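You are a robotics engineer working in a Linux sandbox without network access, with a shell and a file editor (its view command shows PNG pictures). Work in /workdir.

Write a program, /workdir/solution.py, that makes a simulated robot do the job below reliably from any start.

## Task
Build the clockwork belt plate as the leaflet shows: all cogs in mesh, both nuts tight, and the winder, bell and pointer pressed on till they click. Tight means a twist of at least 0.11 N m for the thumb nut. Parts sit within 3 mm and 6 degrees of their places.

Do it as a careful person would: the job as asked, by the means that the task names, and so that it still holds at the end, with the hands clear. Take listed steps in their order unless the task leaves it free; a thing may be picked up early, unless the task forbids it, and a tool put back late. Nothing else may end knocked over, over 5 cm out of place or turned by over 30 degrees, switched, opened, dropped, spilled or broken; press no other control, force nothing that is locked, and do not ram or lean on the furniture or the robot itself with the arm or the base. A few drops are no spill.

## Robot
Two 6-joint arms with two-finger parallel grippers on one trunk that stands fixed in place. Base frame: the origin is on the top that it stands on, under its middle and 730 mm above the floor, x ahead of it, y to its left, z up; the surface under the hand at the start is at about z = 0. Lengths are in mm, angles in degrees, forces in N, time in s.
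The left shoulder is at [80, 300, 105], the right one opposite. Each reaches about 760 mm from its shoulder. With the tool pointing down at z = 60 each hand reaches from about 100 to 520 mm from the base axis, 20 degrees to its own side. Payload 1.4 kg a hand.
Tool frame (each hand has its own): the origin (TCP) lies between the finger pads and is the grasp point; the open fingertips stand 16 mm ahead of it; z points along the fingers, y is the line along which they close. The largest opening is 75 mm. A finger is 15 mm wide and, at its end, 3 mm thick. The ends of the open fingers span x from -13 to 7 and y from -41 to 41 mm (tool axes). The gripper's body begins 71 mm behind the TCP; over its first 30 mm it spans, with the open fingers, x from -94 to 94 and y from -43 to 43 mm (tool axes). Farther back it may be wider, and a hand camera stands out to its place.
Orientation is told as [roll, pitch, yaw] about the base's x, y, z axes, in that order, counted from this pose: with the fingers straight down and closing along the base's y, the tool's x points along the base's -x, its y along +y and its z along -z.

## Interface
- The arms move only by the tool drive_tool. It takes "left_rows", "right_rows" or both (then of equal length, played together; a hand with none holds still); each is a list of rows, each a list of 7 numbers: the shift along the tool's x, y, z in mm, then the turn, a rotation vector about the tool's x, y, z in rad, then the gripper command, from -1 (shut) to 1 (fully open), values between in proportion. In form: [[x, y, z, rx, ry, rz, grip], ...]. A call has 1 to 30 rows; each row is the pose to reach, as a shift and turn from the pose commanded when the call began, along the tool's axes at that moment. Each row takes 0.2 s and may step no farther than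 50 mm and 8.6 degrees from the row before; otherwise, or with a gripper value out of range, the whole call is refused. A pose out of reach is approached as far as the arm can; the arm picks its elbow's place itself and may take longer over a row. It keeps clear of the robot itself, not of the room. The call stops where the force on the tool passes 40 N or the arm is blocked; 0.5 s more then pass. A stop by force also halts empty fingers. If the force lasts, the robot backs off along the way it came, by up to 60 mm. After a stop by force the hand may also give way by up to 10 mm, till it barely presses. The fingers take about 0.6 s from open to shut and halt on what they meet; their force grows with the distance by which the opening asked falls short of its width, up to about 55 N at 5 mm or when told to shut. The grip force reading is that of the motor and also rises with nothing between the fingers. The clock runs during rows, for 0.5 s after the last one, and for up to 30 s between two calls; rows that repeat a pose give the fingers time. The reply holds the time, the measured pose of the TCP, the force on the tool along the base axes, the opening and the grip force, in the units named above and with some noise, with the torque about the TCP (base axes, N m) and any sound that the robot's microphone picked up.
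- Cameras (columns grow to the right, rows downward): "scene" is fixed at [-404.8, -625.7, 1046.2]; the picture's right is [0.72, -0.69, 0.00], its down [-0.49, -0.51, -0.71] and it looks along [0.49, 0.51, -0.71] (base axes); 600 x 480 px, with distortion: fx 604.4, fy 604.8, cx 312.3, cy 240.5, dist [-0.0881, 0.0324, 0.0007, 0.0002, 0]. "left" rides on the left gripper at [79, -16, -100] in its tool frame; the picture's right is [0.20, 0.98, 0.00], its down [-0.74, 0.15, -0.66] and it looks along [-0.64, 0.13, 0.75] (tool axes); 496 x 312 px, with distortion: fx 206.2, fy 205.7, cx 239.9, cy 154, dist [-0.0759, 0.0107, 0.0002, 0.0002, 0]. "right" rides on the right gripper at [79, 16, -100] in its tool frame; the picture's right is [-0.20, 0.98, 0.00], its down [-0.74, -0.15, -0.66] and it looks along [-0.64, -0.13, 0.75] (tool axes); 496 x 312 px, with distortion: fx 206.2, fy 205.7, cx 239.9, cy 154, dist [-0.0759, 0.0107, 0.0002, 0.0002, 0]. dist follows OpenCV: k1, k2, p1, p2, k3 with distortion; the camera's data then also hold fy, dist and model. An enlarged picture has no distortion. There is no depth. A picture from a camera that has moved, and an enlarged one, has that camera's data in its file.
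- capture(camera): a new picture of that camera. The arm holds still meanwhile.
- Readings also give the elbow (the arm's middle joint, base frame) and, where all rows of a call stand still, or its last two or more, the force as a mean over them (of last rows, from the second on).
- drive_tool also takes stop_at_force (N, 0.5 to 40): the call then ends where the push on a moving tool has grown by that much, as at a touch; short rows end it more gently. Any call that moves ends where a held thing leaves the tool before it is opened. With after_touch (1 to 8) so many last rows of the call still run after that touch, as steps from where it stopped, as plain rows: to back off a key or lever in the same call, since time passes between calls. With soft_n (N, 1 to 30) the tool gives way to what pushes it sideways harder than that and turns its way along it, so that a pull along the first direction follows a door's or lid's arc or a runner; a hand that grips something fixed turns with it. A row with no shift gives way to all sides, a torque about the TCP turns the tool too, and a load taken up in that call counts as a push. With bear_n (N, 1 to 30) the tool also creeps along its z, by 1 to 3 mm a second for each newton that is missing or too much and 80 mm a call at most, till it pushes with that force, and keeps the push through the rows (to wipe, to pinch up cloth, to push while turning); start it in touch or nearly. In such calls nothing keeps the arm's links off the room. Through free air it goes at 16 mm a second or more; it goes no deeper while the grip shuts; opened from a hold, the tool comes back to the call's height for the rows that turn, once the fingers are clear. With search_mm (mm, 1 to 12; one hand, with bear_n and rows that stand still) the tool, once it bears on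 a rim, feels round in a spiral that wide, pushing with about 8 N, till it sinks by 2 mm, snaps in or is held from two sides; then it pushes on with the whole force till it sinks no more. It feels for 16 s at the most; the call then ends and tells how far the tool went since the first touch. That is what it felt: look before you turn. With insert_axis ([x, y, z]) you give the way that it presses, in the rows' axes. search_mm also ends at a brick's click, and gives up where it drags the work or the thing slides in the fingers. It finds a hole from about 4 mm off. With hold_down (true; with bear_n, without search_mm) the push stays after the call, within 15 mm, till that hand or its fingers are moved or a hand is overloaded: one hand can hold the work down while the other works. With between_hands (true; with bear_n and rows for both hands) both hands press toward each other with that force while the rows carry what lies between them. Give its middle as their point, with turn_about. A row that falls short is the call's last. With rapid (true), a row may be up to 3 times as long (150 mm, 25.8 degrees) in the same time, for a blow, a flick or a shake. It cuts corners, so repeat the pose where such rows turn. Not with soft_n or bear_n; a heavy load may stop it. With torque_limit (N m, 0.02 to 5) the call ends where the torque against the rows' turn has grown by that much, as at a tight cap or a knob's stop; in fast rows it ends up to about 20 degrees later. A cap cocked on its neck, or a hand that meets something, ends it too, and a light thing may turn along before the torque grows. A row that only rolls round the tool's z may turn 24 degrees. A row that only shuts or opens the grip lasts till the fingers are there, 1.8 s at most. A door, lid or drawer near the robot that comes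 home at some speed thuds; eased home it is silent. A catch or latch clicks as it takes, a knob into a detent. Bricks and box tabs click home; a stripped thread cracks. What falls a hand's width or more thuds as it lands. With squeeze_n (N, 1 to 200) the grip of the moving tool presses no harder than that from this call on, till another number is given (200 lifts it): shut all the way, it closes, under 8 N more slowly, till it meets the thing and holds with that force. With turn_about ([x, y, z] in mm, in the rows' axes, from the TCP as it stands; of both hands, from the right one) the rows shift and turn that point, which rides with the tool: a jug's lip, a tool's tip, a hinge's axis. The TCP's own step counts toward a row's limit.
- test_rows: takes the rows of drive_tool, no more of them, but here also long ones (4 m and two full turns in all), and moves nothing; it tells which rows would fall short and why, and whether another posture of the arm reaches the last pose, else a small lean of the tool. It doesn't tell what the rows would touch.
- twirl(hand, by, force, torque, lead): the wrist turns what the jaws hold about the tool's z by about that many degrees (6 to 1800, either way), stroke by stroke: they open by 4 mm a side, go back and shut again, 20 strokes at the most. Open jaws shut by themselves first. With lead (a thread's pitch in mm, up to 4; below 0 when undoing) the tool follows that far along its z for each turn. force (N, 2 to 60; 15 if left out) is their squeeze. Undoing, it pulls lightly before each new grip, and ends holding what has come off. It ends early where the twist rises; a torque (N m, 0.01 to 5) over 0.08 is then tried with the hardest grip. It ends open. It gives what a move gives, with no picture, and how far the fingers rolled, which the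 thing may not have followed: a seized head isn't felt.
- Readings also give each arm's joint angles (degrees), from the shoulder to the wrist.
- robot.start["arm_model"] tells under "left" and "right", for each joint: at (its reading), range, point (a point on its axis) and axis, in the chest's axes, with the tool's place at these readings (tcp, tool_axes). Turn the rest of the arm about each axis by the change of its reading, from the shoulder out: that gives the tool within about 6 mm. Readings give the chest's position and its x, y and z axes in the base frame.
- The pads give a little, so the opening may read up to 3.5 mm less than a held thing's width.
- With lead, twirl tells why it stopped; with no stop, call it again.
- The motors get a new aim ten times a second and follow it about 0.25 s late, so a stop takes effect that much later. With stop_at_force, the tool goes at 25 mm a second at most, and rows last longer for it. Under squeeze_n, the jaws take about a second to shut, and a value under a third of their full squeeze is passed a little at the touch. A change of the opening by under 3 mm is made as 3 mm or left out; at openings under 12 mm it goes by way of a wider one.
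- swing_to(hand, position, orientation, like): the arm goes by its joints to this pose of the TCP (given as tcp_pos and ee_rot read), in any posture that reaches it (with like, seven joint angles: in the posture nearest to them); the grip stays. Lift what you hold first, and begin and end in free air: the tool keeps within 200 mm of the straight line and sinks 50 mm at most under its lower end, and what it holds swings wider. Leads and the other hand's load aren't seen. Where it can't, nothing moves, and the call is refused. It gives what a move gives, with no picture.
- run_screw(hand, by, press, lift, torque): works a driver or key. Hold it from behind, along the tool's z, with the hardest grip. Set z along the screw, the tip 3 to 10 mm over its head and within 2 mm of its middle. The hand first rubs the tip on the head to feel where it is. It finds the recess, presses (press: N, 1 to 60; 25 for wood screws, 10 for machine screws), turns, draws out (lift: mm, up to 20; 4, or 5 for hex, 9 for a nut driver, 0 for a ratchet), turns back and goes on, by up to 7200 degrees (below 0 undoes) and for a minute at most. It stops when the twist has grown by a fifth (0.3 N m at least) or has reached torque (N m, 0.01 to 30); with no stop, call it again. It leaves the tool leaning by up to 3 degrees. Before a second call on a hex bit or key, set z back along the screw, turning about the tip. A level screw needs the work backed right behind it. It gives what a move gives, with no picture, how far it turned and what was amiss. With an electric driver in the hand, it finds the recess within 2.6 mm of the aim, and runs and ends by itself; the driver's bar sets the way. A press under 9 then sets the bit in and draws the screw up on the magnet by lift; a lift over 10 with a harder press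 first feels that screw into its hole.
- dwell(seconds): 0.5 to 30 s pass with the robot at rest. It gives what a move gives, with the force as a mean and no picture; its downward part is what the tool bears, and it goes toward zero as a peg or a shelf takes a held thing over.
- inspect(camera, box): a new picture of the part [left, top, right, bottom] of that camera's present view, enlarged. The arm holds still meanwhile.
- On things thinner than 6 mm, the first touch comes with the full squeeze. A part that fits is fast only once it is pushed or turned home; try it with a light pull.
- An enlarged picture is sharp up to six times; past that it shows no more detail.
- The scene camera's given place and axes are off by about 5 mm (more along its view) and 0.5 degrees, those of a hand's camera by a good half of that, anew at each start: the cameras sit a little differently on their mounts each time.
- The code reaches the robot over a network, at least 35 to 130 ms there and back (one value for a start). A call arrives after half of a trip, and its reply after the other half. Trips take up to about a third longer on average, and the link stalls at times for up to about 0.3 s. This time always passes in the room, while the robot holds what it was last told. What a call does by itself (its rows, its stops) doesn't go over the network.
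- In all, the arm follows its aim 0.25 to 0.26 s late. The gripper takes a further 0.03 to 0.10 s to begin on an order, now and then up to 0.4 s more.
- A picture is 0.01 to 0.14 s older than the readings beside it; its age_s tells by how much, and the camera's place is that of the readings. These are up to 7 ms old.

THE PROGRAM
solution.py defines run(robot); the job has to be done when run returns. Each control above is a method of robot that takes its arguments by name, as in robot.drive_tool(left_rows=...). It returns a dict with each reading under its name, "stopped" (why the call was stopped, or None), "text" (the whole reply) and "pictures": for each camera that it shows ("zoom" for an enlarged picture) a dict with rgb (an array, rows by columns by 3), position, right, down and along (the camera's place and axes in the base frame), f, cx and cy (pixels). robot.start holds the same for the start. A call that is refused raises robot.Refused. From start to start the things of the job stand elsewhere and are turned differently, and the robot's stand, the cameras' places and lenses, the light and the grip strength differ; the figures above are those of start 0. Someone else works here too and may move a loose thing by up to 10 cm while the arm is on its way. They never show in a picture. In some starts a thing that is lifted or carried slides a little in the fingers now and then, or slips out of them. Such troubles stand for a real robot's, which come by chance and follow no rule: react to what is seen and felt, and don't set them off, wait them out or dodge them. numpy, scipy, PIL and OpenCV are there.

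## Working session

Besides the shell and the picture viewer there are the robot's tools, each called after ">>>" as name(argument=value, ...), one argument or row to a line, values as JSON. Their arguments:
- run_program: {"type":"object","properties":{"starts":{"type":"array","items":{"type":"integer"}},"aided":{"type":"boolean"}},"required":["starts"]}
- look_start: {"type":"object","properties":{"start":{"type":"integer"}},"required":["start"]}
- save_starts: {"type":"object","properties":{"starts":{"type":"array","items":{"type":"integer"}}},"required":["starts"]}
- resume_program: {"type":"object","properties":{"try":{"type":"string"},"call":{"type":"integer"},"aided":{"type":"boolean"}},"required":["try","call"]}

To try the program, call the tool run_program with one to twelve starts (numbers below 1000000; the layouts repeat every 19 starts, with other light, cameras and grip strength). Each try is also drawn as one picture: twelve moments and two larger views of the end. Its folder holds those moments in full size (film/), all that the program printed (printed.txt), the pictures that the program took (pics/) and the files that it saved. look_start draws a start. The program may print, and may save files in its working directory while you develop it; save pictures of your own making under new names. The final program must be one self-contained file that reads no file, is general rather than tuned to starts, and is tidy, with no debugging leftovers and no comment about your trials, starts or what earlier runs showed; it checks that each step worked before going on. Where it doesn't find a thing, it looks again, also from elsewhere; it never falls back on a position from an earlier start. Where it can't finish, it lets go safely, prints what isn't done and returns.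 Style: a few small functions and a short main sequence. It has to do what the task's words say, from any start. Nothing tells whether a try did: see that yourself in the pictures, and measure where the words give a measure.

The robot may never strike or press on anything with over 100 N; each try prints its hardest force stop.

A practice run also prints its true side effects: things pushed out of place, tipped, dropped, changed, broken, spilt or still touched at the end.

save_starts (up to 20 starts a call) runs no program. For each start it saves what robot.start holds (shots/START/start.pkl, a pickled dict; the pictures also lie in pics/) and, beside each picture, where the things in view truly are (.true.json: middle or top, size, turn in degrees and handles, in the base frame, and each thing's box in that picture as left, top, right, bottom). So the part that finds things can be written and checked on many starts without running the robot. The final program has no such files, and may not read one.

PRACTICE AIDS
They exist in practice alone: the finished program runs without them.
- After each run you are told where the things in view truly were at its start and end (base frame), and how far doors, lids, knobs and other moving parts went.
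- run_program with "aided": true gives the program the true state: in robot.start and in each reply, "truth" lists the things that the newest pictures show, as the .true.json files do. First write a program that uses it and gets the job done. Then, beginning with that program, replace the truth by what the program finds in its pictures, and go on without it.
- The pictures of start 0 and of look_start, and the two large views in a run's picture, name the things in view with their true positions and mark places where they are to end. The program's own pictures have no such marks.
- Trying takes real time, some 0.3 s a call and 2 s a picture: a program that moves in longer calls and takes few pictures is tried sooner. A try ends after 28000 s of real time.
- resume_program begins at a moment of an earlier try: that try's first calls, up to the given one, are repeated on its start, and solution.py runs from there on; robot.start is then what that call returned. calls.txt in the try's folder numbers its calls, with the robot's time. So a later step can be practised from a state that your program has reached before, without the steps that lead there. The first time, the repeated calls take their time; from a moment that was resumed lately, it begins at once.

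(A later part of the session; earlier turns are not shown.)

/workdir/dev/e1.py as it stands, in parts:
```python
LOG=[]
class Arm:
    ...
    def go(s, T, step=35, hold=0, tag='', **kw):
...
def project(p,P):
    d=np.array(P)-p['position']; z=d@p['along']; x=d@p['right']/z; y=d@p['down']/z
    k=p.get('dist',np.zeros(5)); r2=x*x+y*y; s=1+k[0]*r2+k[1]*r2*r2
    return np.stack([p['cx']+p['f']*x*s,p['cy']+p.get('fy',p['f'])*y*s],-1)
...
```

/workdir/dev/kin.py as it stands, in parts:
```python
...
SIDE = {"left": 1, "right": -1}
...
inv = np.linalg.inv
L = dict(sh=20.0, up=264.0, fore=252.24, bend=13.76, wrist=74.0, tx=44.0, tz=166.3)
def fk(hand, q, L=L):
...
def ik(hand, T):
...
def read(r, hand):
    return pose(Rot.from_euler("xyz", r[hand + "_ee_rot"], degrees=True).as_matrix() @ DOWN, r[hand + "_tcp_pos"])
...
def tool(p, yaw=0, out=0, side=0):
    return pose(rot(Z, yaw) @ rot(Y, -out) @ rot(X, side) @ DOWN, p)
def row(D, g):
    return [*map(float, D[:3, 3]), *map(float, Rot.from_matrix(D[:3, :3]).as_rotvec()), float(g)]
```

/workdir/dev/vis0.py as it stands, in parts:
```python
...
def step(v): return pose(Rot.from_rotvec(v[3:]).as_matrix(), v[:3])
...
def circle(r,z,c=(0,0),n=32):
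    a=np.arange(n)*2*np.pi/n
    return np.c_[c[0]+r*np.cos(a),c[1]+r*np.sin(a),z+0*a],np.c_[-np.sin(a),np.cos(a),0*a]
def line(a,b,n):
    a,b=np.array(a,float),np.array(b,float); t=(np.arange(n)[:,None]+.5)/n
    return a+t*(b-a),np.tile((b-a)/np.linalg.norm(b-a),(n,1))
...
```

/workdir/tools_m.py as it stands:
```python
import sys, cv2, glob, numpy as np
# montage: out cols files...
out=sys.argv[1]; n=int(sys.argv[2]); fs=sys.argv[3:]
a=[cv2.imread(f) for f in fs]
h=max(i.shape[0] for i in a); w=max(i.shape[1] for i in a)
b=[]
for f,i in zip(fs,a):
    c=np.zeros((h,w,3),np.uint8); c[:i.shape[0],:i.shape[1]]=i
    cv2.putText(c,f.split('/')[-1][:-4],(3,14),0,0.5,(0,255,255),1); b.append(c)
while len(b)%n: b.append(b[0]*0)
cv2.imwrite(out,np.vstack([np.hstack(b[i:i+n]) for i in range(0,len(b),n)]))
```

View /workdir/view/a.png

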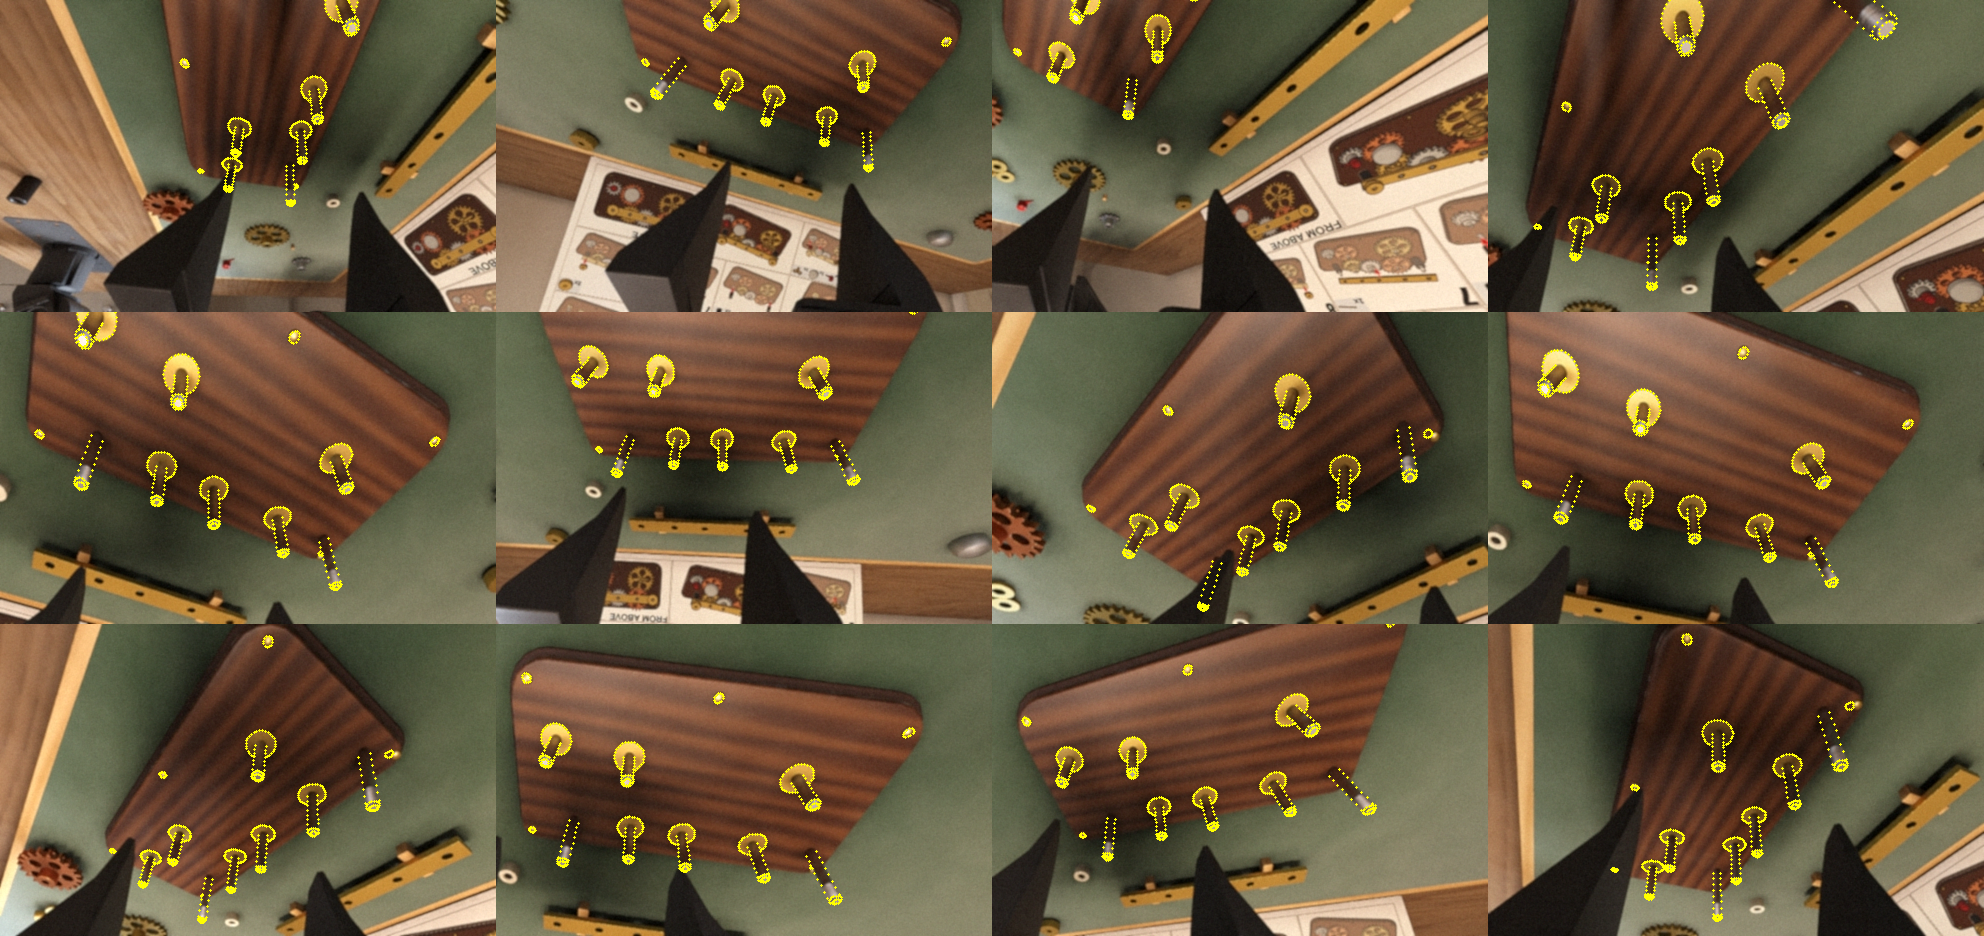

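```bash
cd /workdir; cat > dev/calarm2.py <<'E'
from vis0 import *
from scipy.optimize import least_squares
out=pickle.load(open('/tmp/arm.pkl','rb'))
def res(x,mode,show=False):
    r=[]
    for e,Tr,Tt,M in out:
        q=ik('left',Tr); lag=q-ik('left',e['cmd'])
        d=x[:6].copy()
        if mode>=1: d+=x[15:21]*np.sign(lag)
        if mode>=2:
            P=Tr[:3,3]; d[1:4]+=x[21:24]*[np.sin(np.radians(q[1])),np.sin(np.radians(q[1]+q[2]-13.76)),np.sin(np.radians(q[1:4].sum()))]
        Tp=step(np.r_[x[12:14],0,0,0,x[14]/57.3])@fk('left',q+d)@step(np.r_[x[6:9],x[9:12]/57.3])
        E=inv(Tp)@Tt; v=np.r_[E[:3,3],np.degrees(Rot.from_matrix(E[:3,:3]).as_rotvec())]
        if show: print(v,np.sign(lag))
        r+=list(v/[.3,.3,.3,.1,.1,.1])
    return np.r_[r,x/np.r_[[3]*6,[3]*3,[.3]*3,1,1,.01,[1]*9]]
for mode in (0,1,2):
    s=least_squares(res,np.zeros(24),args=(mode,))
    print(mode,s.x, '\n  ',(s.fun[:-24].reshape(-1,6)*[.3,.3,.3,.1,.1,.1]).std(0))
    if mode==0: res(s.x,0,True)
E
python3 dev/calarm2.py
```

```text
0 [-0.05  0.14  0.84 -1.83  0.89 -2.16  3.79  1.31 -7.02  0.03  0.18  0.01 -6.62 -3.57  0.    0.    0.    0.    0.    0.    0.    0.    0.    0.  ] 
   [0.86 0.81 0.33 0.17 0.19 0.41]
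[ 1.43  0.29 -0.15 -0.23  0.33 -0.53] [-1. -1.  1.  1.  1.  1.]
[ 0.39 -1.37 -0.48  0.04  0.14  0.53] [ 1.  1. -1. -1. -1. -1.]
[-0.    1.05  0.32 -0.13 -0.05 -0.58] [-1. -1.  1. -1.  1.  1.]
[ 0.95  0.2   0.25  0.07  0.16 -0.36] [-1.  1. -1.  1. -1.  1.]
[ 1.4  -0.31 -0.42  0.18 -0.05  0.53] [ 1. -1.  1. -1. -1. -1.]
[ 0.47 -0.35 -0.14 -0.17 -0.05 -0.03] [ 1. -1. -1.  1.  1.  1.]
[-0.79 -1.29 -0.11 -0.18 -0.11 -0.33] [ 1.  1. -1. -1.  1.  1.]
[-0.79  0.97  0.68  0.1  -0.13  0.33] [-1. -1.  1. -1. -1. -1.]
[-0.84 -0.9  -0.21 -0.11  0.1  -0.39] [ 1.  1. -1.  1.  1.  1.]
[-0.38  0.64  0.57 -0.12  0.01  0.09] [-1. -1.  1. -1. -1. -1.]
[ 0.23  0.88  0.68  0.04  0.09 -0.54] [-1. -1.  1. -1. -1.  1.]
[-0.79 -0.78 -0.12 -0.17  0.01 -0.2 ] [ 1.  1. -1.  1.  1.  1.]
[-0.86 -1.03 -0.1   0.35 -0.26  0.75] [ 1. -1.  1. -1. -1. -1.]
[-0.13  0.78 -0.18  0.13 -0.3   0.07] [-1. -1.  1. -1. -1. -1.]
[ 0.63 -0.44 -0.31  0.03 -0.26  0.45] [ 1.  1. -1. -1.  1. -1.]
[ 0.82 -0.46 -0.26  0.16  0.25  0.06] [ 1.  1. -1.  1. -1.  1.]
[-1.98  0.8  -0.08  0.03 -0.24 -0.24] [-1.  1. -1. -1.  1.  1.]
[ 0.01  0.87 -0.15  0.21 -0.03 -0.37] [-1. -1.  1.  1. -1.  1.]
[-0.33  0.45  0.04 -0.26  0.07 -0.58] [-1.  1. -1. -1.  1.  1.]
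[-1.2  -1.18  0.57 -0.21 -0.24  0.2 ] [ 1. -1.  1. -1.  1. -1.]
[ 0.23  0.35 -0.01  0.05  0.    0.35] [-1. -1.  1. -1. -1. -1.]
[ 0.93  1.34  0.04 -0.22  0.17 -0.24] [-1. -1.  1.  1.  1.  1.]
[ 1.09 -0.58 -0.27  0.15  0.43  0.56] [ 1.  1. -1.  1. -1. -1.]
[-0.46  0.08 -0.23  0.27 -0.03  0.46] [-1. -1.  1. -1. -1. -1.]
1 [ 0.24  0.15  0.33 -1.26  0.86 -1.92  3.75  1.6  -4.76 -0.09  0.12  0.01 -5.77 -1.99  0.    0.17 -0.    0.02  0.12  0.14  0.32  0.    0.    0.  ] 
   [0.44 0.4  0.3  0.12 0.14 0.16]
2 [ 0.31 -0.43  0.46 -1.17  0.86 -1.85  3.94  1.75 -3.28 -0.11  0.12  0.01 -4.29 -2.69  0.    0.17  0.03  0.02  0.13  0.14  0.32  0.55  0.06  0.59] 
   [0.45 0.38 0.27 0.11 0.13 0.16]
```

```bash
cd /workdir
cat > dev/e3.py <<'E'
def look(robot,cam,P,w,T=None):
    p=robot.start['pictures'][cam]
    if T is not None: p=T
    u=project(p,P); H,W=p['rgb'].shape[:2]
    return robot.inspect(camera=cam,box=[int(max(0,u[0]-w)),int(max(0,u[1]-w*H/W)),int(min(W,u[0]+w)),int(min(H,u[1]+w*H/W))])['pictures']['zoom']
def run(robot):
    out=[]
    a={h:Arm(robot,h) for h in SIDE}
    a['left'].go(tool([330,200,120],-20,5))
    a['left'].go(tool([230,40,110],-45,5),hold=2)
    a['right'].go(tool([330,-200,130],30,10))
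    for g in (1,0,-.6,-1):
        a['left'].g=g
        r=a['left'].go(a['left'].cmd,hold=5)
        print(g,r['left_grip_width'],r['left_grip_force'])
        T=read(r,'left')
        p=robot.capture(camera='left')['pictures']['left']
        w=r['left_grip_width']/2
        zs=[look(robot,'left',T[:3,3]+T[:3,:3]@[0,s*w,5],42,p) for s in ((1,-1) if g>-.5 else (0,))]
        zs.append(look(robot,'left',T[:3,3]+T[:3,:3]@[0,0,-20],120,p))
        out.append((g,{k:v for k,v in r.items() if k!='pictures'},p,zs))
    a['left'].g=0
    for yaw in (-45,-120,30):
        r=a['left'].go(tool([230,40,110],yaw,5),hold=2); T=read(r,'left')
        look(robot,'scene',T[:3,3]+T[:3,:3]@[0,0,-10],45)
        look(robot,'scene',T[:3,3]+T[:3,:3]@[0,0,-60],110)
    pickle.dump(out,open('log.pkl','wb'))
E
(cat dev/kin.py; sed '/^def run/,$d' dev/e1.py; cat dev/e3.py) > solution.py
```

```text
(no output)
```

>>> run_program(
  starts=[9],
)

```text
start 9: the program ran to its end; ended at 23 s after 30 calls; force stops 0; side effects: none; picture: runs/007_start9/film.png
truly, at the start (base frame, mm): belt plate middle [317.0, 150.0, 36.0], turned -90.0 degrees; large gold cog middle [345.0, -25.0, 18.0], turned 36.0 degrees; copper double cog middle [233.0, -39.0, 22.0], turned 47.0 degrees; middle silver cog middle [256.0, 341.0, 17.0], turned -35.0 degrees; gold double cog middle [345.0, 315.0, 22.0], turned 92.0 degrees; single copper cog middle [292.0, 454.0, 18.0], turned 45.0 degrees; small silver cog middle [375.0, -157.0, 18.0], turned 167.0 degrees; cream collar middle [424.0, 297.0, 14.0], turned -90.0 degrees; bridge bar middle [455.0, 150.0, 22.0], turned -90.0 degrees; black pillar middle [512.0, 399.0, 23.0], turned 172.0 degrees; black pillar middle [434.0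, 40.0, 23.0], turned 2.0 degrees; thumb nut middle [502.0, 274.0, 16.0], turned 45.0 degrees; thumb nut middle [237.0, -155.0, 16.0], turned -1.0 degrees; butterfly winder middle [474.0, -101.0, 14.0], turned -143.0 degrees; silver bell middle [365.0, 474.0, 18.0], turned 1.0 degrees; red pointer middle [495.0, 72.0, 16.0], turned 103.0 degrees
truly, at the end (base frame, mm): belt plate middle [317.0, 150.0, 36.0], turned -90.0 degrees; large gold cog middle [345.0, -25.0, 18.0], turned 36.0 degrees; copper double cog middle [233.0, -39.0, 22.0], turned 47.0 degrees; middle silver cog middle [256.0, 341.0, 17.0], turned -35.0 degrees; gold double cog middle [345.0, 315.0, 22.0], turned 92.0 degrees; single copper cog middle [292.0, 454.0, 18.0], turned 45.0 degrees; small silver cog middle [375.0, -157.0, 18.0], turned 167.0 degrees; cream collar middle [424.0, 297.0, 14.0], turned -90.0 degrees; bridge bar middle [455.0, 150.0, 22.0], turned -90.0 degrees; black pillar middle [512.0, 399.0, 23.0], turned 172.0 degrees; black pillar middle [434.0, 40.0, 23.0], turned 2.0 degrees; thumb nut middle [502.0, 274.0, 16.0], turned 45.0 degrees; thumb nut middle [237.0, -155.0, 16.0], turned -1.0 degrees; butterfly winder middle [474.0, -101.0, 14.0], turned -143.0 degrees; red pointer middle [495.0, 72.0, 16.0], turned 103.0 degrees; green project board middle [370.0, 150.0, 10.0], turned -90.0 degrees
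1 75.0 0.0
0 38.0 0.1
-0.6 15.0 0.1
-1 0.0 46.2
```

```bash
cd /workdir; d=$(ls -d runs/* | tail -1); cat $d/printed.txt; P=$d/pics; ls $P/*zoom.png | wc -l; python3 tools_m.py view/a.png 4 $(ls $P/*_zoom.png | head -10);  python3 tools_m.py view/b.png 3 $(ls $P/*_zoom.png | tail -6)
```

```text
1 75.0 0.0
0 38.0 0.1
-0.6 15.0 0.1
-1 0.0 46.2
16
```

View /workdir/view/a.png

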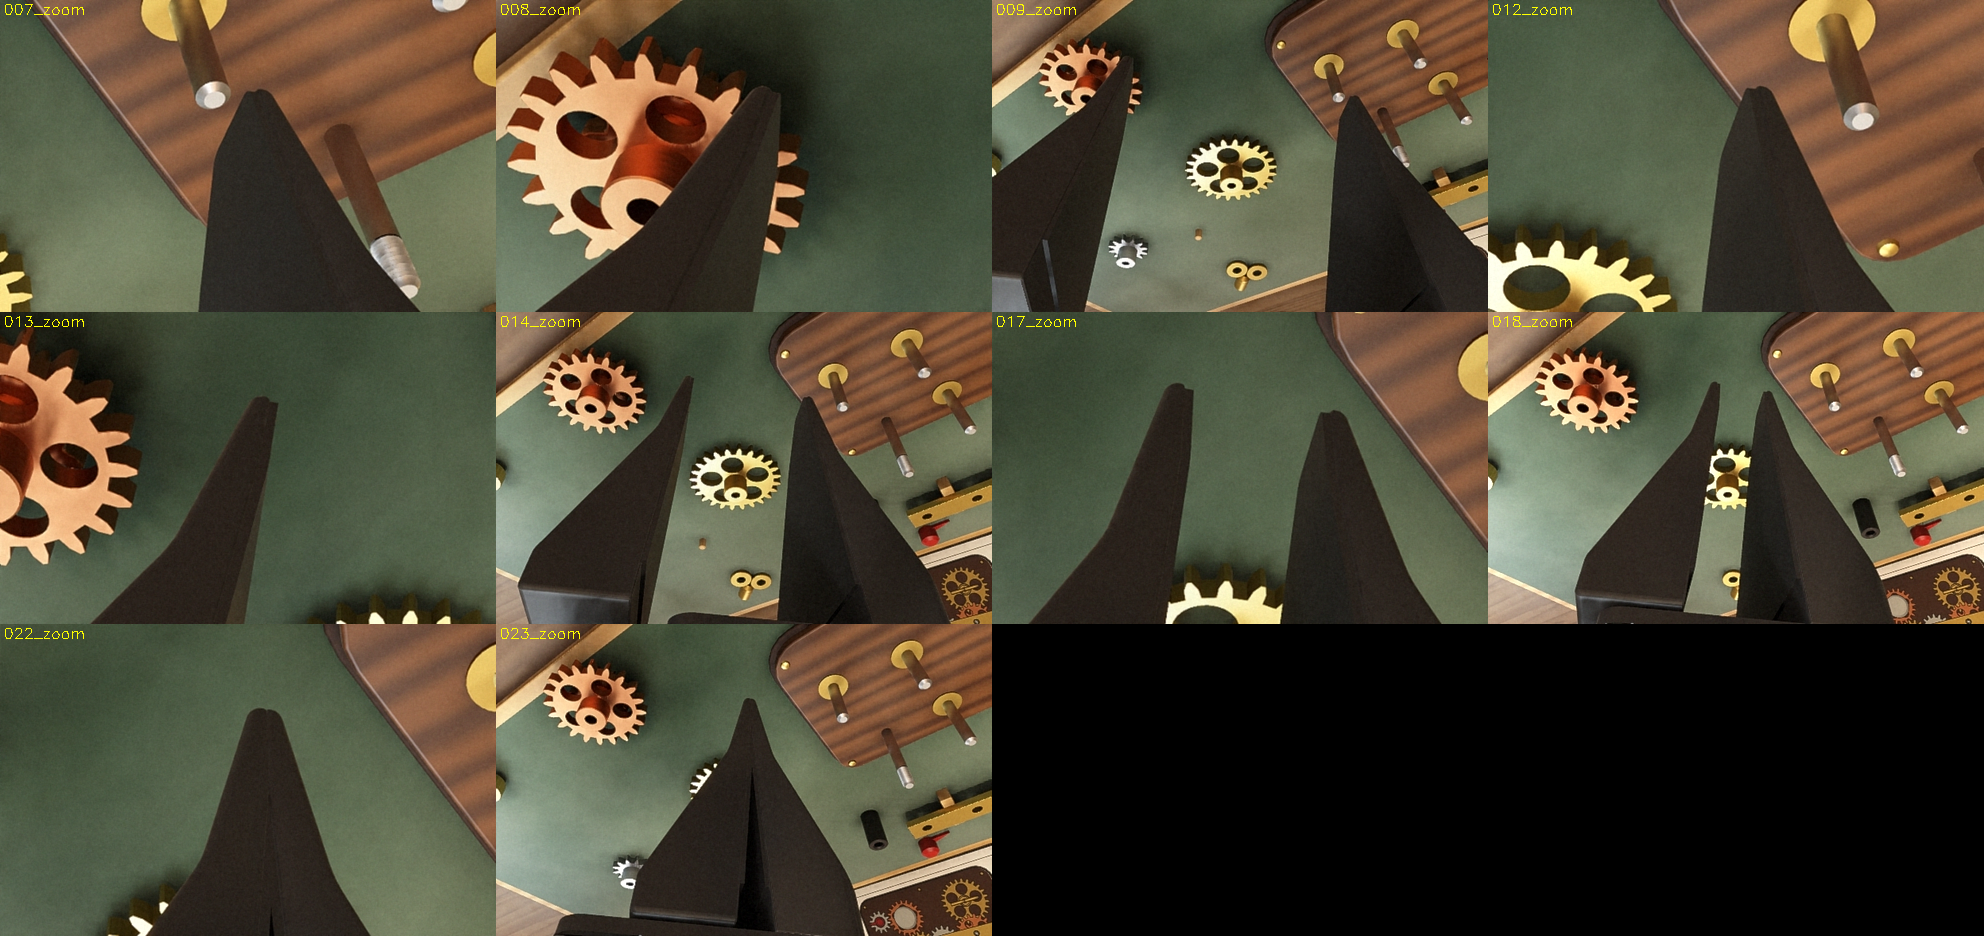

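View /workdir/view/b.png

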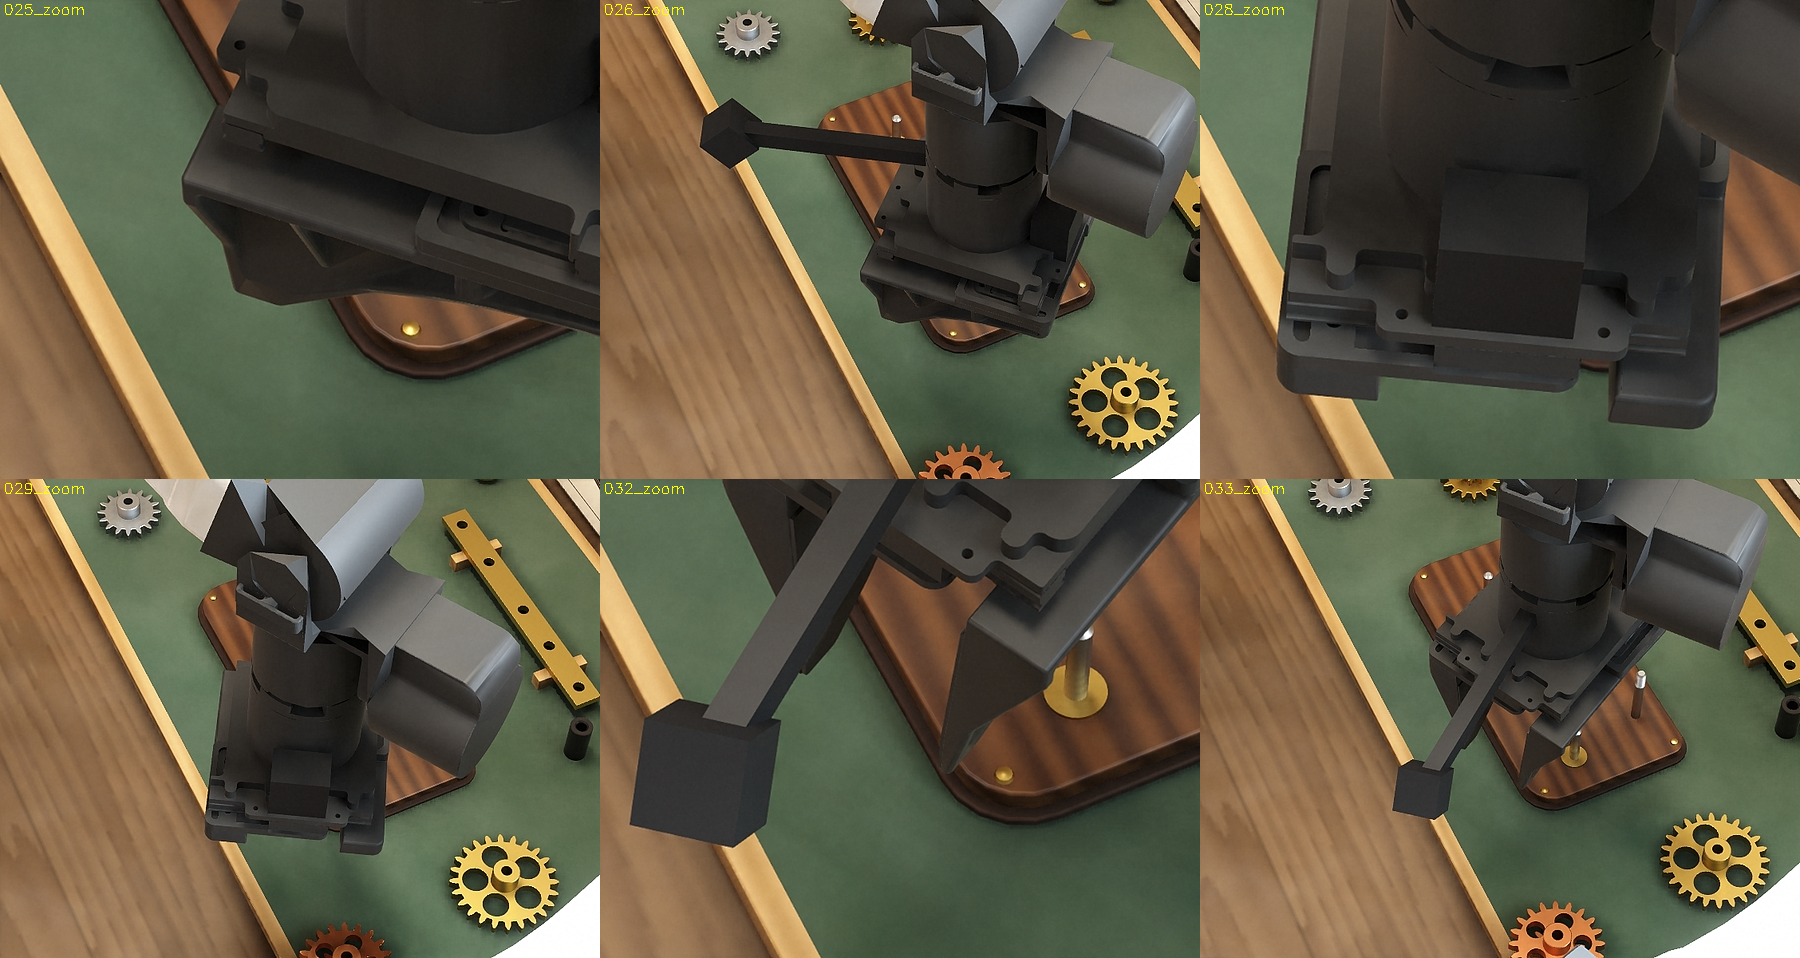

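```bash
cd /workdir; cat > dev/e4.py <<'E'
def look(robot,cam,P,w,T=None):
    p=robot.start['pictures'][cam]
    if T is not None: p=T
    u=project(p,P); H,W=p['rgb'].shape[:2]
    return robot.inspect(camera=cam,box=[int(max(0,u[0]-w)),int(max(0,u[1]-w*H/W)),int(min(W,u[0]+w)),int(min(H,u[1]+w*H/W))])['pictures']['zoom']
def run(robot):
    out=[]; rng=np.random.default_rng(1)
    a={h:Arm(robot,h) for h in SIDE}
    a['left'].go(tool([330,200,120],-20,5))
    a['left'].g=-.3
    r=a['left'].go(tool([330,100,110],0,0),hold=2); T=read(r,'left')
    a['right'].go(tool([330,-200,130],30,10))
    a['right'].go(tool([330,-70,110],90,35),hold=2)
    p=robot.capture(camera='right')['pictures']['right']
    pics=[(T,look(robot,'right',T[:3,3]+T[:3,:3]@[-10,0,-10],42,p)),(T,look(robot,'right',T[:3,3]+T[:3,:3]@[-10,0,-60],120,p))]
    a['right'].go(tool([330,-200,130],30,10))
    a['left'].go(tool([330,200,120],-20,10))
    q={h:ik(h,a[h].cmd) for h in SIDE}
    r=robot.dwell(seconds=1)
    for i in range(50):
        rows={};rec={}
        hold=[0,2,4][i%3]
        for h in SIDE:
            q0=ik(h,read(r,h)); c0=ik(h,a[h].cmd)
            sg=np.where(rng.random(6)<.5+(q[h]-q0)*.2,1,-1)
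            c=q0+sg*rng.uniform(.5,2.2,6)*[.3,1,1,.7,.5,.6]
            T=fk(h,c); rows[h+'_rows']=[row(inv(a[h].cmd)@T,a[h].g)]*(1+hold); a[h].cmd=T; rec[h]=(q0,c0,c)
        r=robot.drive_tool(**rows)
        out.append((hold,r['time'],{h:(*rec[h],ik(h,read(r,h))) for h in SIDE}))
    # stiffness: press on the board in front of the plate
    del LOG[:]
    b=a['left']; b.g=-1
    pl=[t for t in robot.start['truth'] if 'plate' in t['name']][0]['centre']
    for out_ in (0,12,25):
        b.go(tool([pl[0]+85,pl[1]+30,90],-20,out_),tag='above')
        for z in (40,30,25,20,15,10,5,0):
            r=b.go(tool([pl[0]+85,pl[1]+30,z],-20,out_),tag=f'press{out_}',hold=2)
            if r['stopped']: break
        b.go(tool([pl[0]+85,pl[1]+30,90],-20,out_),tag='above')
    pickle.dump((out,LOG,pics),open('log.pkl','wb'))
E
(cat dev/kin.py; sed '/^def run/,$d' dev/e1.py; cat dev/e4.py) > solution.py
```

```text
(no output)
```

>>> run_program(
  starts=[9,16],
  aided=true,
)

```text
start 9: the program ran to its end; ended at 106 s after 90 calls; force stops 0; side effects: none; picture: runs/008_start9/film.png
truly, at the start (base frame, mm): belt plate middle [317.0, 150.0, 36.0], turned -90.0 degrees; large gold cog middle [345.0, -25.0, 18.0], turned 36.0 degrees; copper double cog middle [233.0, -39.0, 22.0], turned 47.0 degrees; middle silver cog middle [256.0, 341.0, 17.0], turned -35.0 degrees; gold double cog middle [345.0, 315.0, 22.0], turned 92.0 degrees; single copper cog middle [292.0, 454.0, 18.0], turned 45.0 degrees; small silver cog middle [375.0, -157.0, 18.0], turned 167.0 degrees; cream collar middle [424.0, 297.0, 14.0], turned -90.0 degrees; bridge bar middle [455.0, 150.0, 22.0], turned -90.0 degrees; black pillar middle [512.0, 399.0, 23.0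], turned 172.0 degrees; black pillar middle [434.0, 40.0, 23.0], turned 2.0 degrees; thumb nut middle [502.0, 274.0, 16.0], turned 45.0 degrees; thumb nut middle [237.0, -155.0, 16.0], turned -1.0 degrees; butterfly winder middle [474.0, -101.0, 14.0], turned -143.0 degrees; silver bell middle [365.0, 474.0, 18.0], turned 1.0 degrees; red pointer middle [495.0, 72.0, 16.0], turned 103.0 degrees
truly, at the end (base frame, mm): belt plate middle [317.0, 150.0, 36.0], turned -90.0 degrees; large gold cog middle [345.0, -25.0, 18.0], turned 36.0 degrees; copper double cog middle [233.0, -39.0, 22.0], turned 47.0 degrees; middle silver cog middle [256.0, 341.0, 17.0], turned -35.0 degrees; gold double cog middle [345.0, 315.0, 22.0], turned 92.0 degrees; single copper cog middle [292.0, 454.0, 18.0], turned 45.0 degrees; small silver cog middle [375.0, -157.0, 18.0], turned 167.0 degrees; cream collar middle [424.0, 297.0, 14.0], turned -90.0 degrees; bridge bar middle [455.0, 150.0, 22.0], turned -90.0 degrees; black pillar middle [512.0, 399.0, 23.0], turned 172.0 degrees; black pillar middle [434.0, 40.0, 23.0], turned 2.0 degrees; thumb nut middle [502.0, 274.0, 16.0], turned 45.0 degrees; butterfly winder middle [474.0, -101.0, 14.0], turned -143.0 degrees; silver bell middle [365.0, 474.0, 18.0], turned 1.0 degrees; red pointer middle [495.0, 72.0, 16.0], turned 103.0 degrees; green project board middle [370.0, 150.0, 10.0], turned -90.0 degrees

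start 16: the program ran to its end; ended at 114 s after 90 calls; force stops 0; side effects: none; picture: runs/008_start16/film.png
truly, at the start (base frame, mm): belt plate middle [317.0, 50.0, 36.0], turned -90.0 degrees; large gold cog middle [482.0, -213.0, 18.0], turned 15.0 degrees; copper double cog middle [218.0, -140.0, 22.0], turned 33.0 degrees; middle silver cog middle [265.0, 220.0, 17.0], turned 22.0 degrees; gold double cog middle [345.0, 215.0, 22.0], turned 92.0 degrees; single copper cog middle [238.0, 307.0, 18.0], turned 28.0 degrees; small silver cog middle [260.0, -221.0, 18.0], turned 79.0 degrees; cream collar middle [496.0, -20.0, 14.0], turned 176.0 degrees; bridge bar middle [455.0, 50.0, 22.0], turned -90.0 degrees; black pillar middle [507.0, 158.0, 23.0], turned -10.0 degrees; black pillar middle [499.0, 211.0, 23.0], turned 46.0 degrees; thumb nut middle [315.0, 314.0, 16.0], turned 72.0 degrees; thumb nut middle [299.0, -125.0, 16.0], turned 71.0 degrees; butterfly winder middle [276.0, -299.0, 14.0], turned -95.0 degrees; silver bell middle [383.0, 372.0, 18.0], turned -69.0 degrees; red pointer middle [410.0, -220.0, 16.0], turned 93.0 degrees
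truly, at the end (base frame, mm): belt plate middle [317.0, 50.0, 36.0], turned -90.0 degrees; large gold cog middle [482.0, -213.0, 18.0], turned 15.0 degrees; copper double cog middle [218.0, -140.0, 22.0], turned 33.0 degrees; middle silver cog middle [265.0, 220.0, 17.0], turned 22.0 degrees; gold double cog middle [345.0, 215.0, 22.0], turned 92.0 degrees; single copper cog middle [238.0, 307.0, 18.0], turned 27.0 degrees; small silver cog middle [260.0, -221.0, 18.0], turned 79.0 degrees; cream collar middle [496.0, -20.0, 14.0], turned 175.0 degrees; bridge bar middle [455.0, 50.0, 22.0], turned -90.0 degrees; black pillar middle [507.0, 158.0, 23.0], turned -10.0 degrees; black pillar middle [499.0, 211.0, 23.0], turned 46.0 degrees; thumb nut middle [315.0, 314.0, 16.0], turned 72.0 degrees; thumb nut middle [299.0, -125.0, 16.0], turned 70.0 degrees; butterfly winder middle [276.0, -299.0, 14.0], turned -95.0 degrees; silver bell middle [383.0, 372.0, 18.0], turned -69.0 degrees; red pointer middle [410.0, -220.0, 16.0], turned 93.0 degrees
```

```bash
cd /workdir; P=runs/008_start9/pics; python3 tools_m.py view/a.png 2 $P/*_zoom.png runs/008_start16/pics/*_zoom.png; cat > /tmp/a.py <<'E'
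from dev.vis0 import *
im=np.full((4*260,6*300,3),255,np.uint8)
for si,s in enumerate((9,16)):
    out,LOG,pics=pickle.load(open(f'runs/008_start{s}/log.pkl','rb'))
    for hi,h in enumerate(SIDE):
        for j in range(6):
            ox,oy=150+300*j,130+260*(2*si+hi); sc=120/(2.2*[.3,1,1,.7,.5,.6][j])
            cv2.line(im,(ox-140,oy),(ox+140,oy),(200,200,200)); cv2.line(im,(ox,oy-125),(ox,oy+125),(200,200,200)); cv2.putText(im,f'{s}{h[0]} j{j+1} +-{120/sc:.1f}',(ox-140,oy-110),0,.45,0)
            for hold,t,d in out:
                q0,c0,c,q1=d[h]
                cv2.circle(im,(int(ox+sc*(c-q0)[j]),int(oy-sc*(q1-q0)[j])),3,[(0,0,255),(0,160,0),(255,0,0)][hold//2],-1)
    print(np.diff([o[1] for o in out])[:6])
    if s==9:
      for e in LOG:
        T=read(e['r'],'left'); C=e['cmd']
        print(e['tag'],C[:3,3].round(0),T[:3,3],'dq',ik('left',T)-ik('left',C),'F',e['r']['left_force'],e['r']['stopped'])
cv2.imwrite('view/b.png',im)
E
PYTHONPATH=. python3 /tmp/a.py
```

```text
Traceback (most recent call last):
  File "/tmp/a.py", line 1, in <module>
    from dev.vis0 import *
  File "/workdir/dev/vis0.py", line 3, in <module>
    from dev.kin import *
  File "/workdir/dev/kin.py", line 2, in <module>
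    import numpy as np, cv2
ModuleNotFoundError: No module named 'cv2'
```

View /workdir/view/a.png

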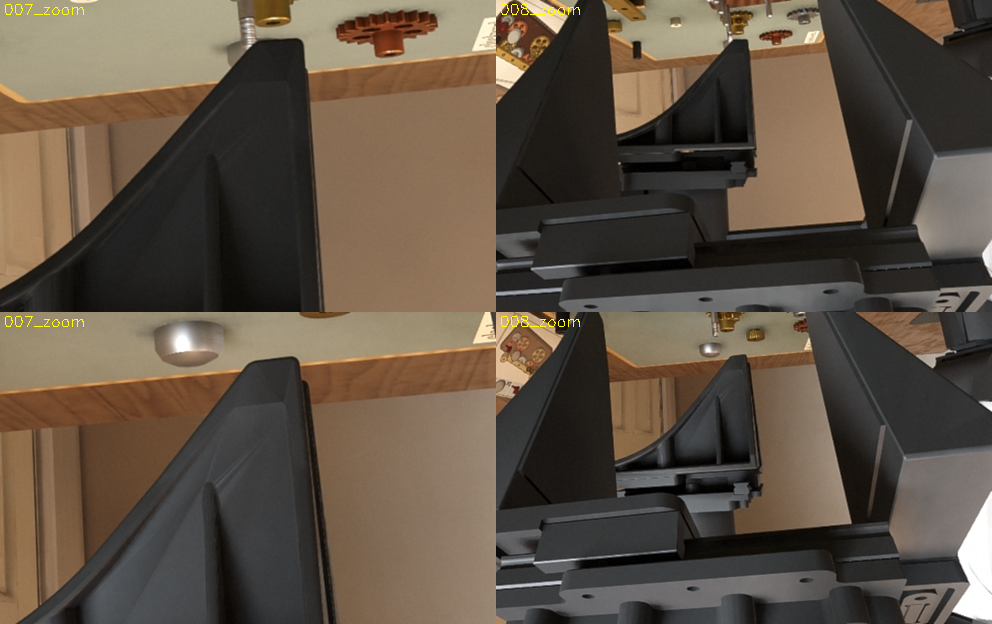

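View /workdir/view/b.png

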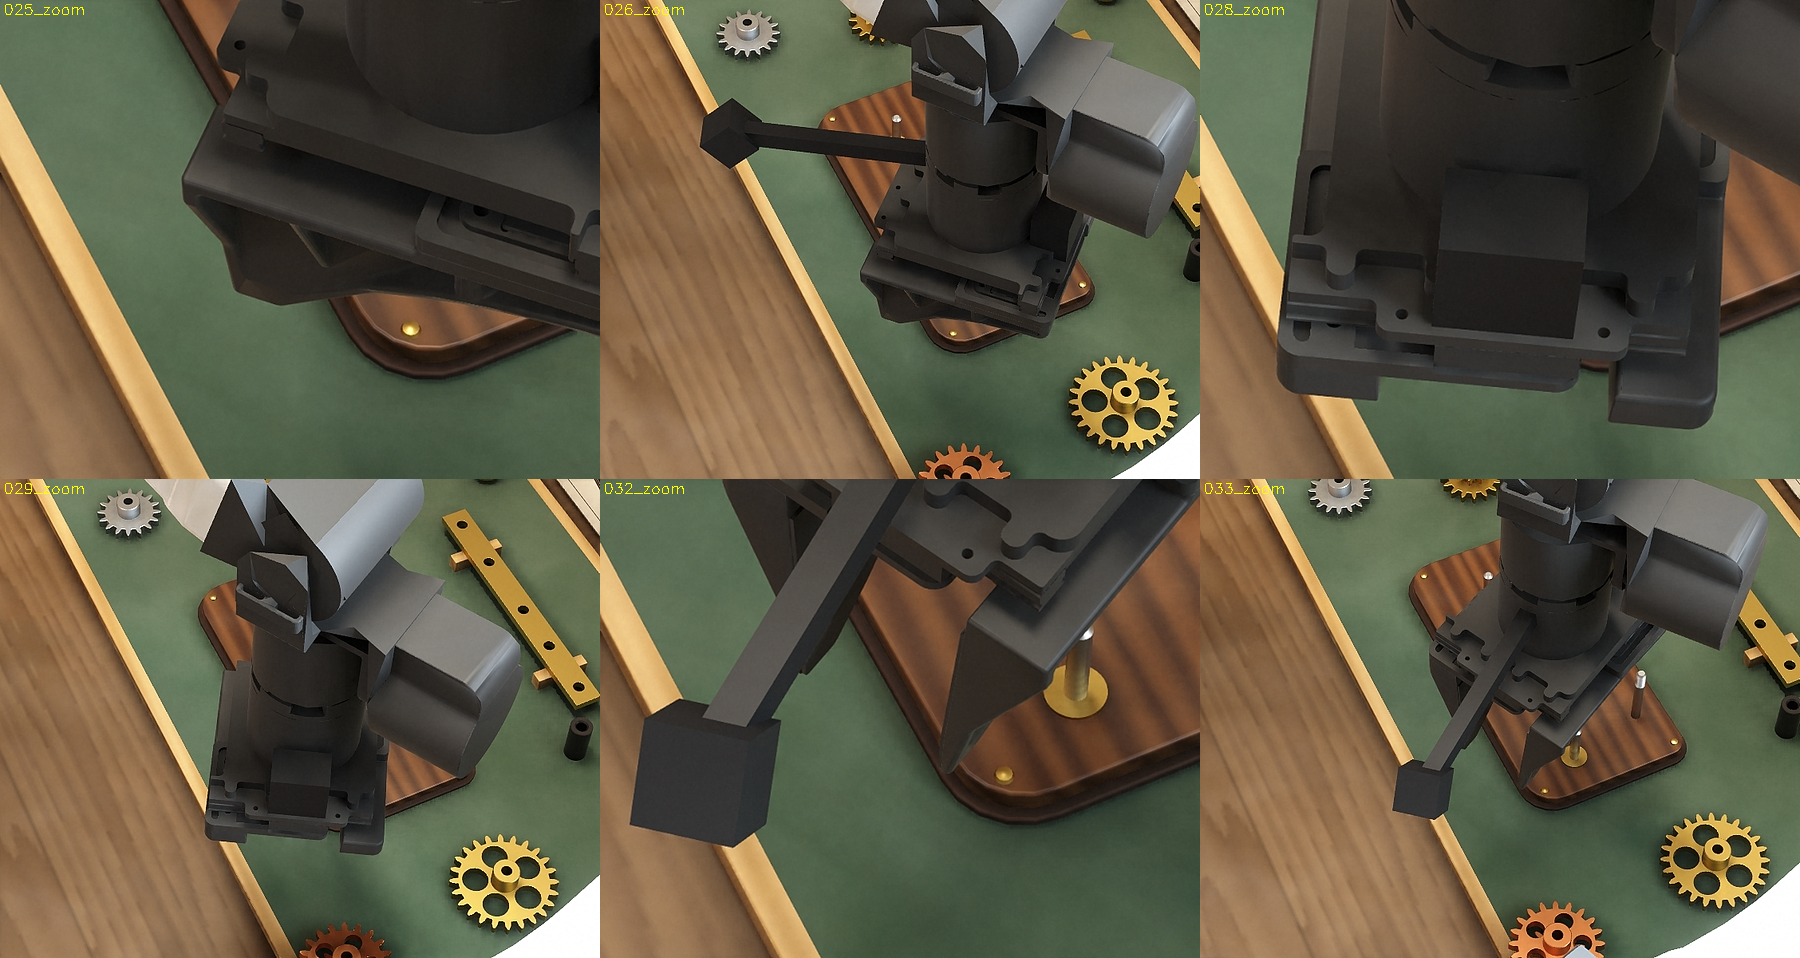

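```bash
cd /workdir; PYTHONPATH=$PYTHONPATH:. python3 /tmp/a.py
```

```text
[1.2 1.5 0.8 1.1 1.6 0.8]
above [402. 180.  90.] [404.2 174.   91.1] dq [ 0.6  -1.08  1.08 -2.   -0.2   0.7 ] F [-2.0, 0.4, -1.3] None
press0 [402. 180.  40.] [403.7 176.6  48.3] dq [ 0.27 -0.51 -1.25  0.97 -0.2   0.47] F [-0.5, 0.0, 0.6] None
press0 [402. 180.  30.] [404.7 176.1  40.9] dq [ 0.29 -0.94 -1.28  0.92 -0.2   0.39] F [0.4, -0.5, 1.3] None
press0 [402. 180.  25.] [404.8 176.4  35.6] dq [ 0.25 -0.97 -1.18  0.84 -0.21  0.35] F [0.6, -0.5, 0.9] None
press0 [402. 180.  20.] [404.7 176.7  30.3] dq [ 0.22 -1.03 -1.    0.74 -0.21  0.32] F [-0.8, 0.1, 0.4] None
press0 [402. 180.  15.] [404.6 176.6  25.8] dq [ 0.23 -1.11 -1.    0.81 -0.21  0.33] F [0.3, -0.7, 1.9] None
press0 [402. 180.  10.] [404.7 176.6  24.2] dq [ 0.23 -1.42 -1.33  1.35 -0.21  0.33] F [1.4, -0.6, 6.4] None
press0 [402. 180.   5.] [404.8 176.5  23.8] dq [ 0.24 -1.72 -1.95  2.27 -0.21  0.34] F [1.8, -1.3, 8.2] None
press0 [402. 180.   0.] [405.  176.5  23.3] dq [ 0.23 -2.11 -2.42  3.03 -0.21  0.33] F [1.9, -1.5, 12.8] None
above [402. 180.  90.] [405.2 177.5  76.6] dq [ 0.09  0.95  1.56 -2.61 -0.2   0.19] F [0.1, 0.6, -1.5] None
above [402. 180.  90.] [394.  181.1  87.6] dq [ 0.21  1.42 -1.37  3.24 -0.    0.4 ] F [2.1, -1.6, 0.3] None
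press12 [402. 180.  40.] [404.9 177.2  49.1] dq [ 0.21 -0.53 -1.37  1.01 -0.02  0.4 ] F [0.6, -0.6, 0.6] None
press12 [402. 180.  30.] [405.1 177.   38.8] dq [ 0.23 -0.53 -1.32  0.95 -0.02  0.42] F [0.2, 0.4, 1.3] None
press12 [402. 180.  25.] [404.4 177.4  34.4] dq [ 0.2  -0.85 -1.02  0.87 -0.02  0.4 ] F [0.1, -0.8, 1.6] None
press12 [402. 180.  20.] [404.  177.5  29.8] dq [ 0.21 -0.91 -1.04  1.05 -0.02  0.4 ] F [-0.3, 0.2, 0.8] None
press12 [402. 180.  15.] [404.3 177.4  27.9] dq [ 0.21 -1.18 -1.41  1.59 -0.02  0.4 ] F [-1.0, -1.7, 5.1] None
press12 [402. 180.  10.] [404.3 177.3  27.5] dq [ 0.22 -1.54 -2.01  2.56 -0.02  0.41] F [0.7, -1.4, 9.1] None
press12 [402. 180.   5.] [404.3 177.3  27.6] dq [ 0.22 -1.97 -2.66  3.62 -0.02  0.41] F [0.1, -0.5, 12.5] None
press12 [402. 180.   0.] [404.3 177.4  27.2] dq [ 0.21 -2.55 -2.95  4.3  -0.02  0.4 ] F [-1.0, -0.3, 15.5] None
above [402. 180.  90.] [406.7 176.8  77. ] dq [ 0.17  1.34  1.18 -2.71 -0.02  0.37] F [0.0, -0.3, -0.2] None
above [402. 180.  90.] [394.1 181.3  85.6] dq [ 0.28  1.55 -1.54  3.59  0.25  0.52] F [2.3, -0.2, -0.1] None
press25 [402. 180.  40.] [404.7 177.6  47.2] dq [ 0.28 -0.23 -1.33  1.06  0.22  0.26] F [0.4, -0.9, 0.2] None
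press25 [402. 180.  30.] [404.9 177.4  39.1] dq [ 0.3  -0.69 -1.15  0.94  0.22  0.28] F [-1.0, 1.1, 1.1] None
press25 [402. 180.  25.] [404.8 177.4  33.8] dq [ 0.31 -0.72 -1.05  0.87  0.22  0.28] F [-0.3, 0.5, 1.0] None
press25 [402. 180.  20.] [404.8 177.7  32.5] dq [ 0.27 -1.17 -1.4   1.57  0.25  0.34] F [-1.3, -0.6, 5.9] None
press25 [402. 180.  15.] [404.8 177.7  32.1] dq [ 0.27 -1.63 -2.01  2.63  0.25  0.34] F [-1.9, 1.0, 10.4] None
press25 [402. 180.  10.] [405.  177.6  31.6] dq [ 0.27 -2.12 -2.51  3.53  0.25  0.34] F [-3.1, 0.4, 13.8] None
press25 [402. 180.   5.] [404.9 177.6  31.2] dq [ 0.28 -2.78 -2.81  4.29  0.25  0.35] F [-4.1, 0.5, 16.7] None
press25 [402. 180.   0.] [404.4 177.8  31.1] dq [ 0.27 -3.65 -2.92  4.97  0.25  0.34] F [-6.1, 1.6, 19.3] None
above [402. 180.  90.] [409.7 176.5  83.1] dq [ 0.18  1.23  0.45 -2.68  0.21  0.26] F [0.1, -0.5, 0.1] None
[1.2 1.6 0.9 1.2 1.7 0.8]
```

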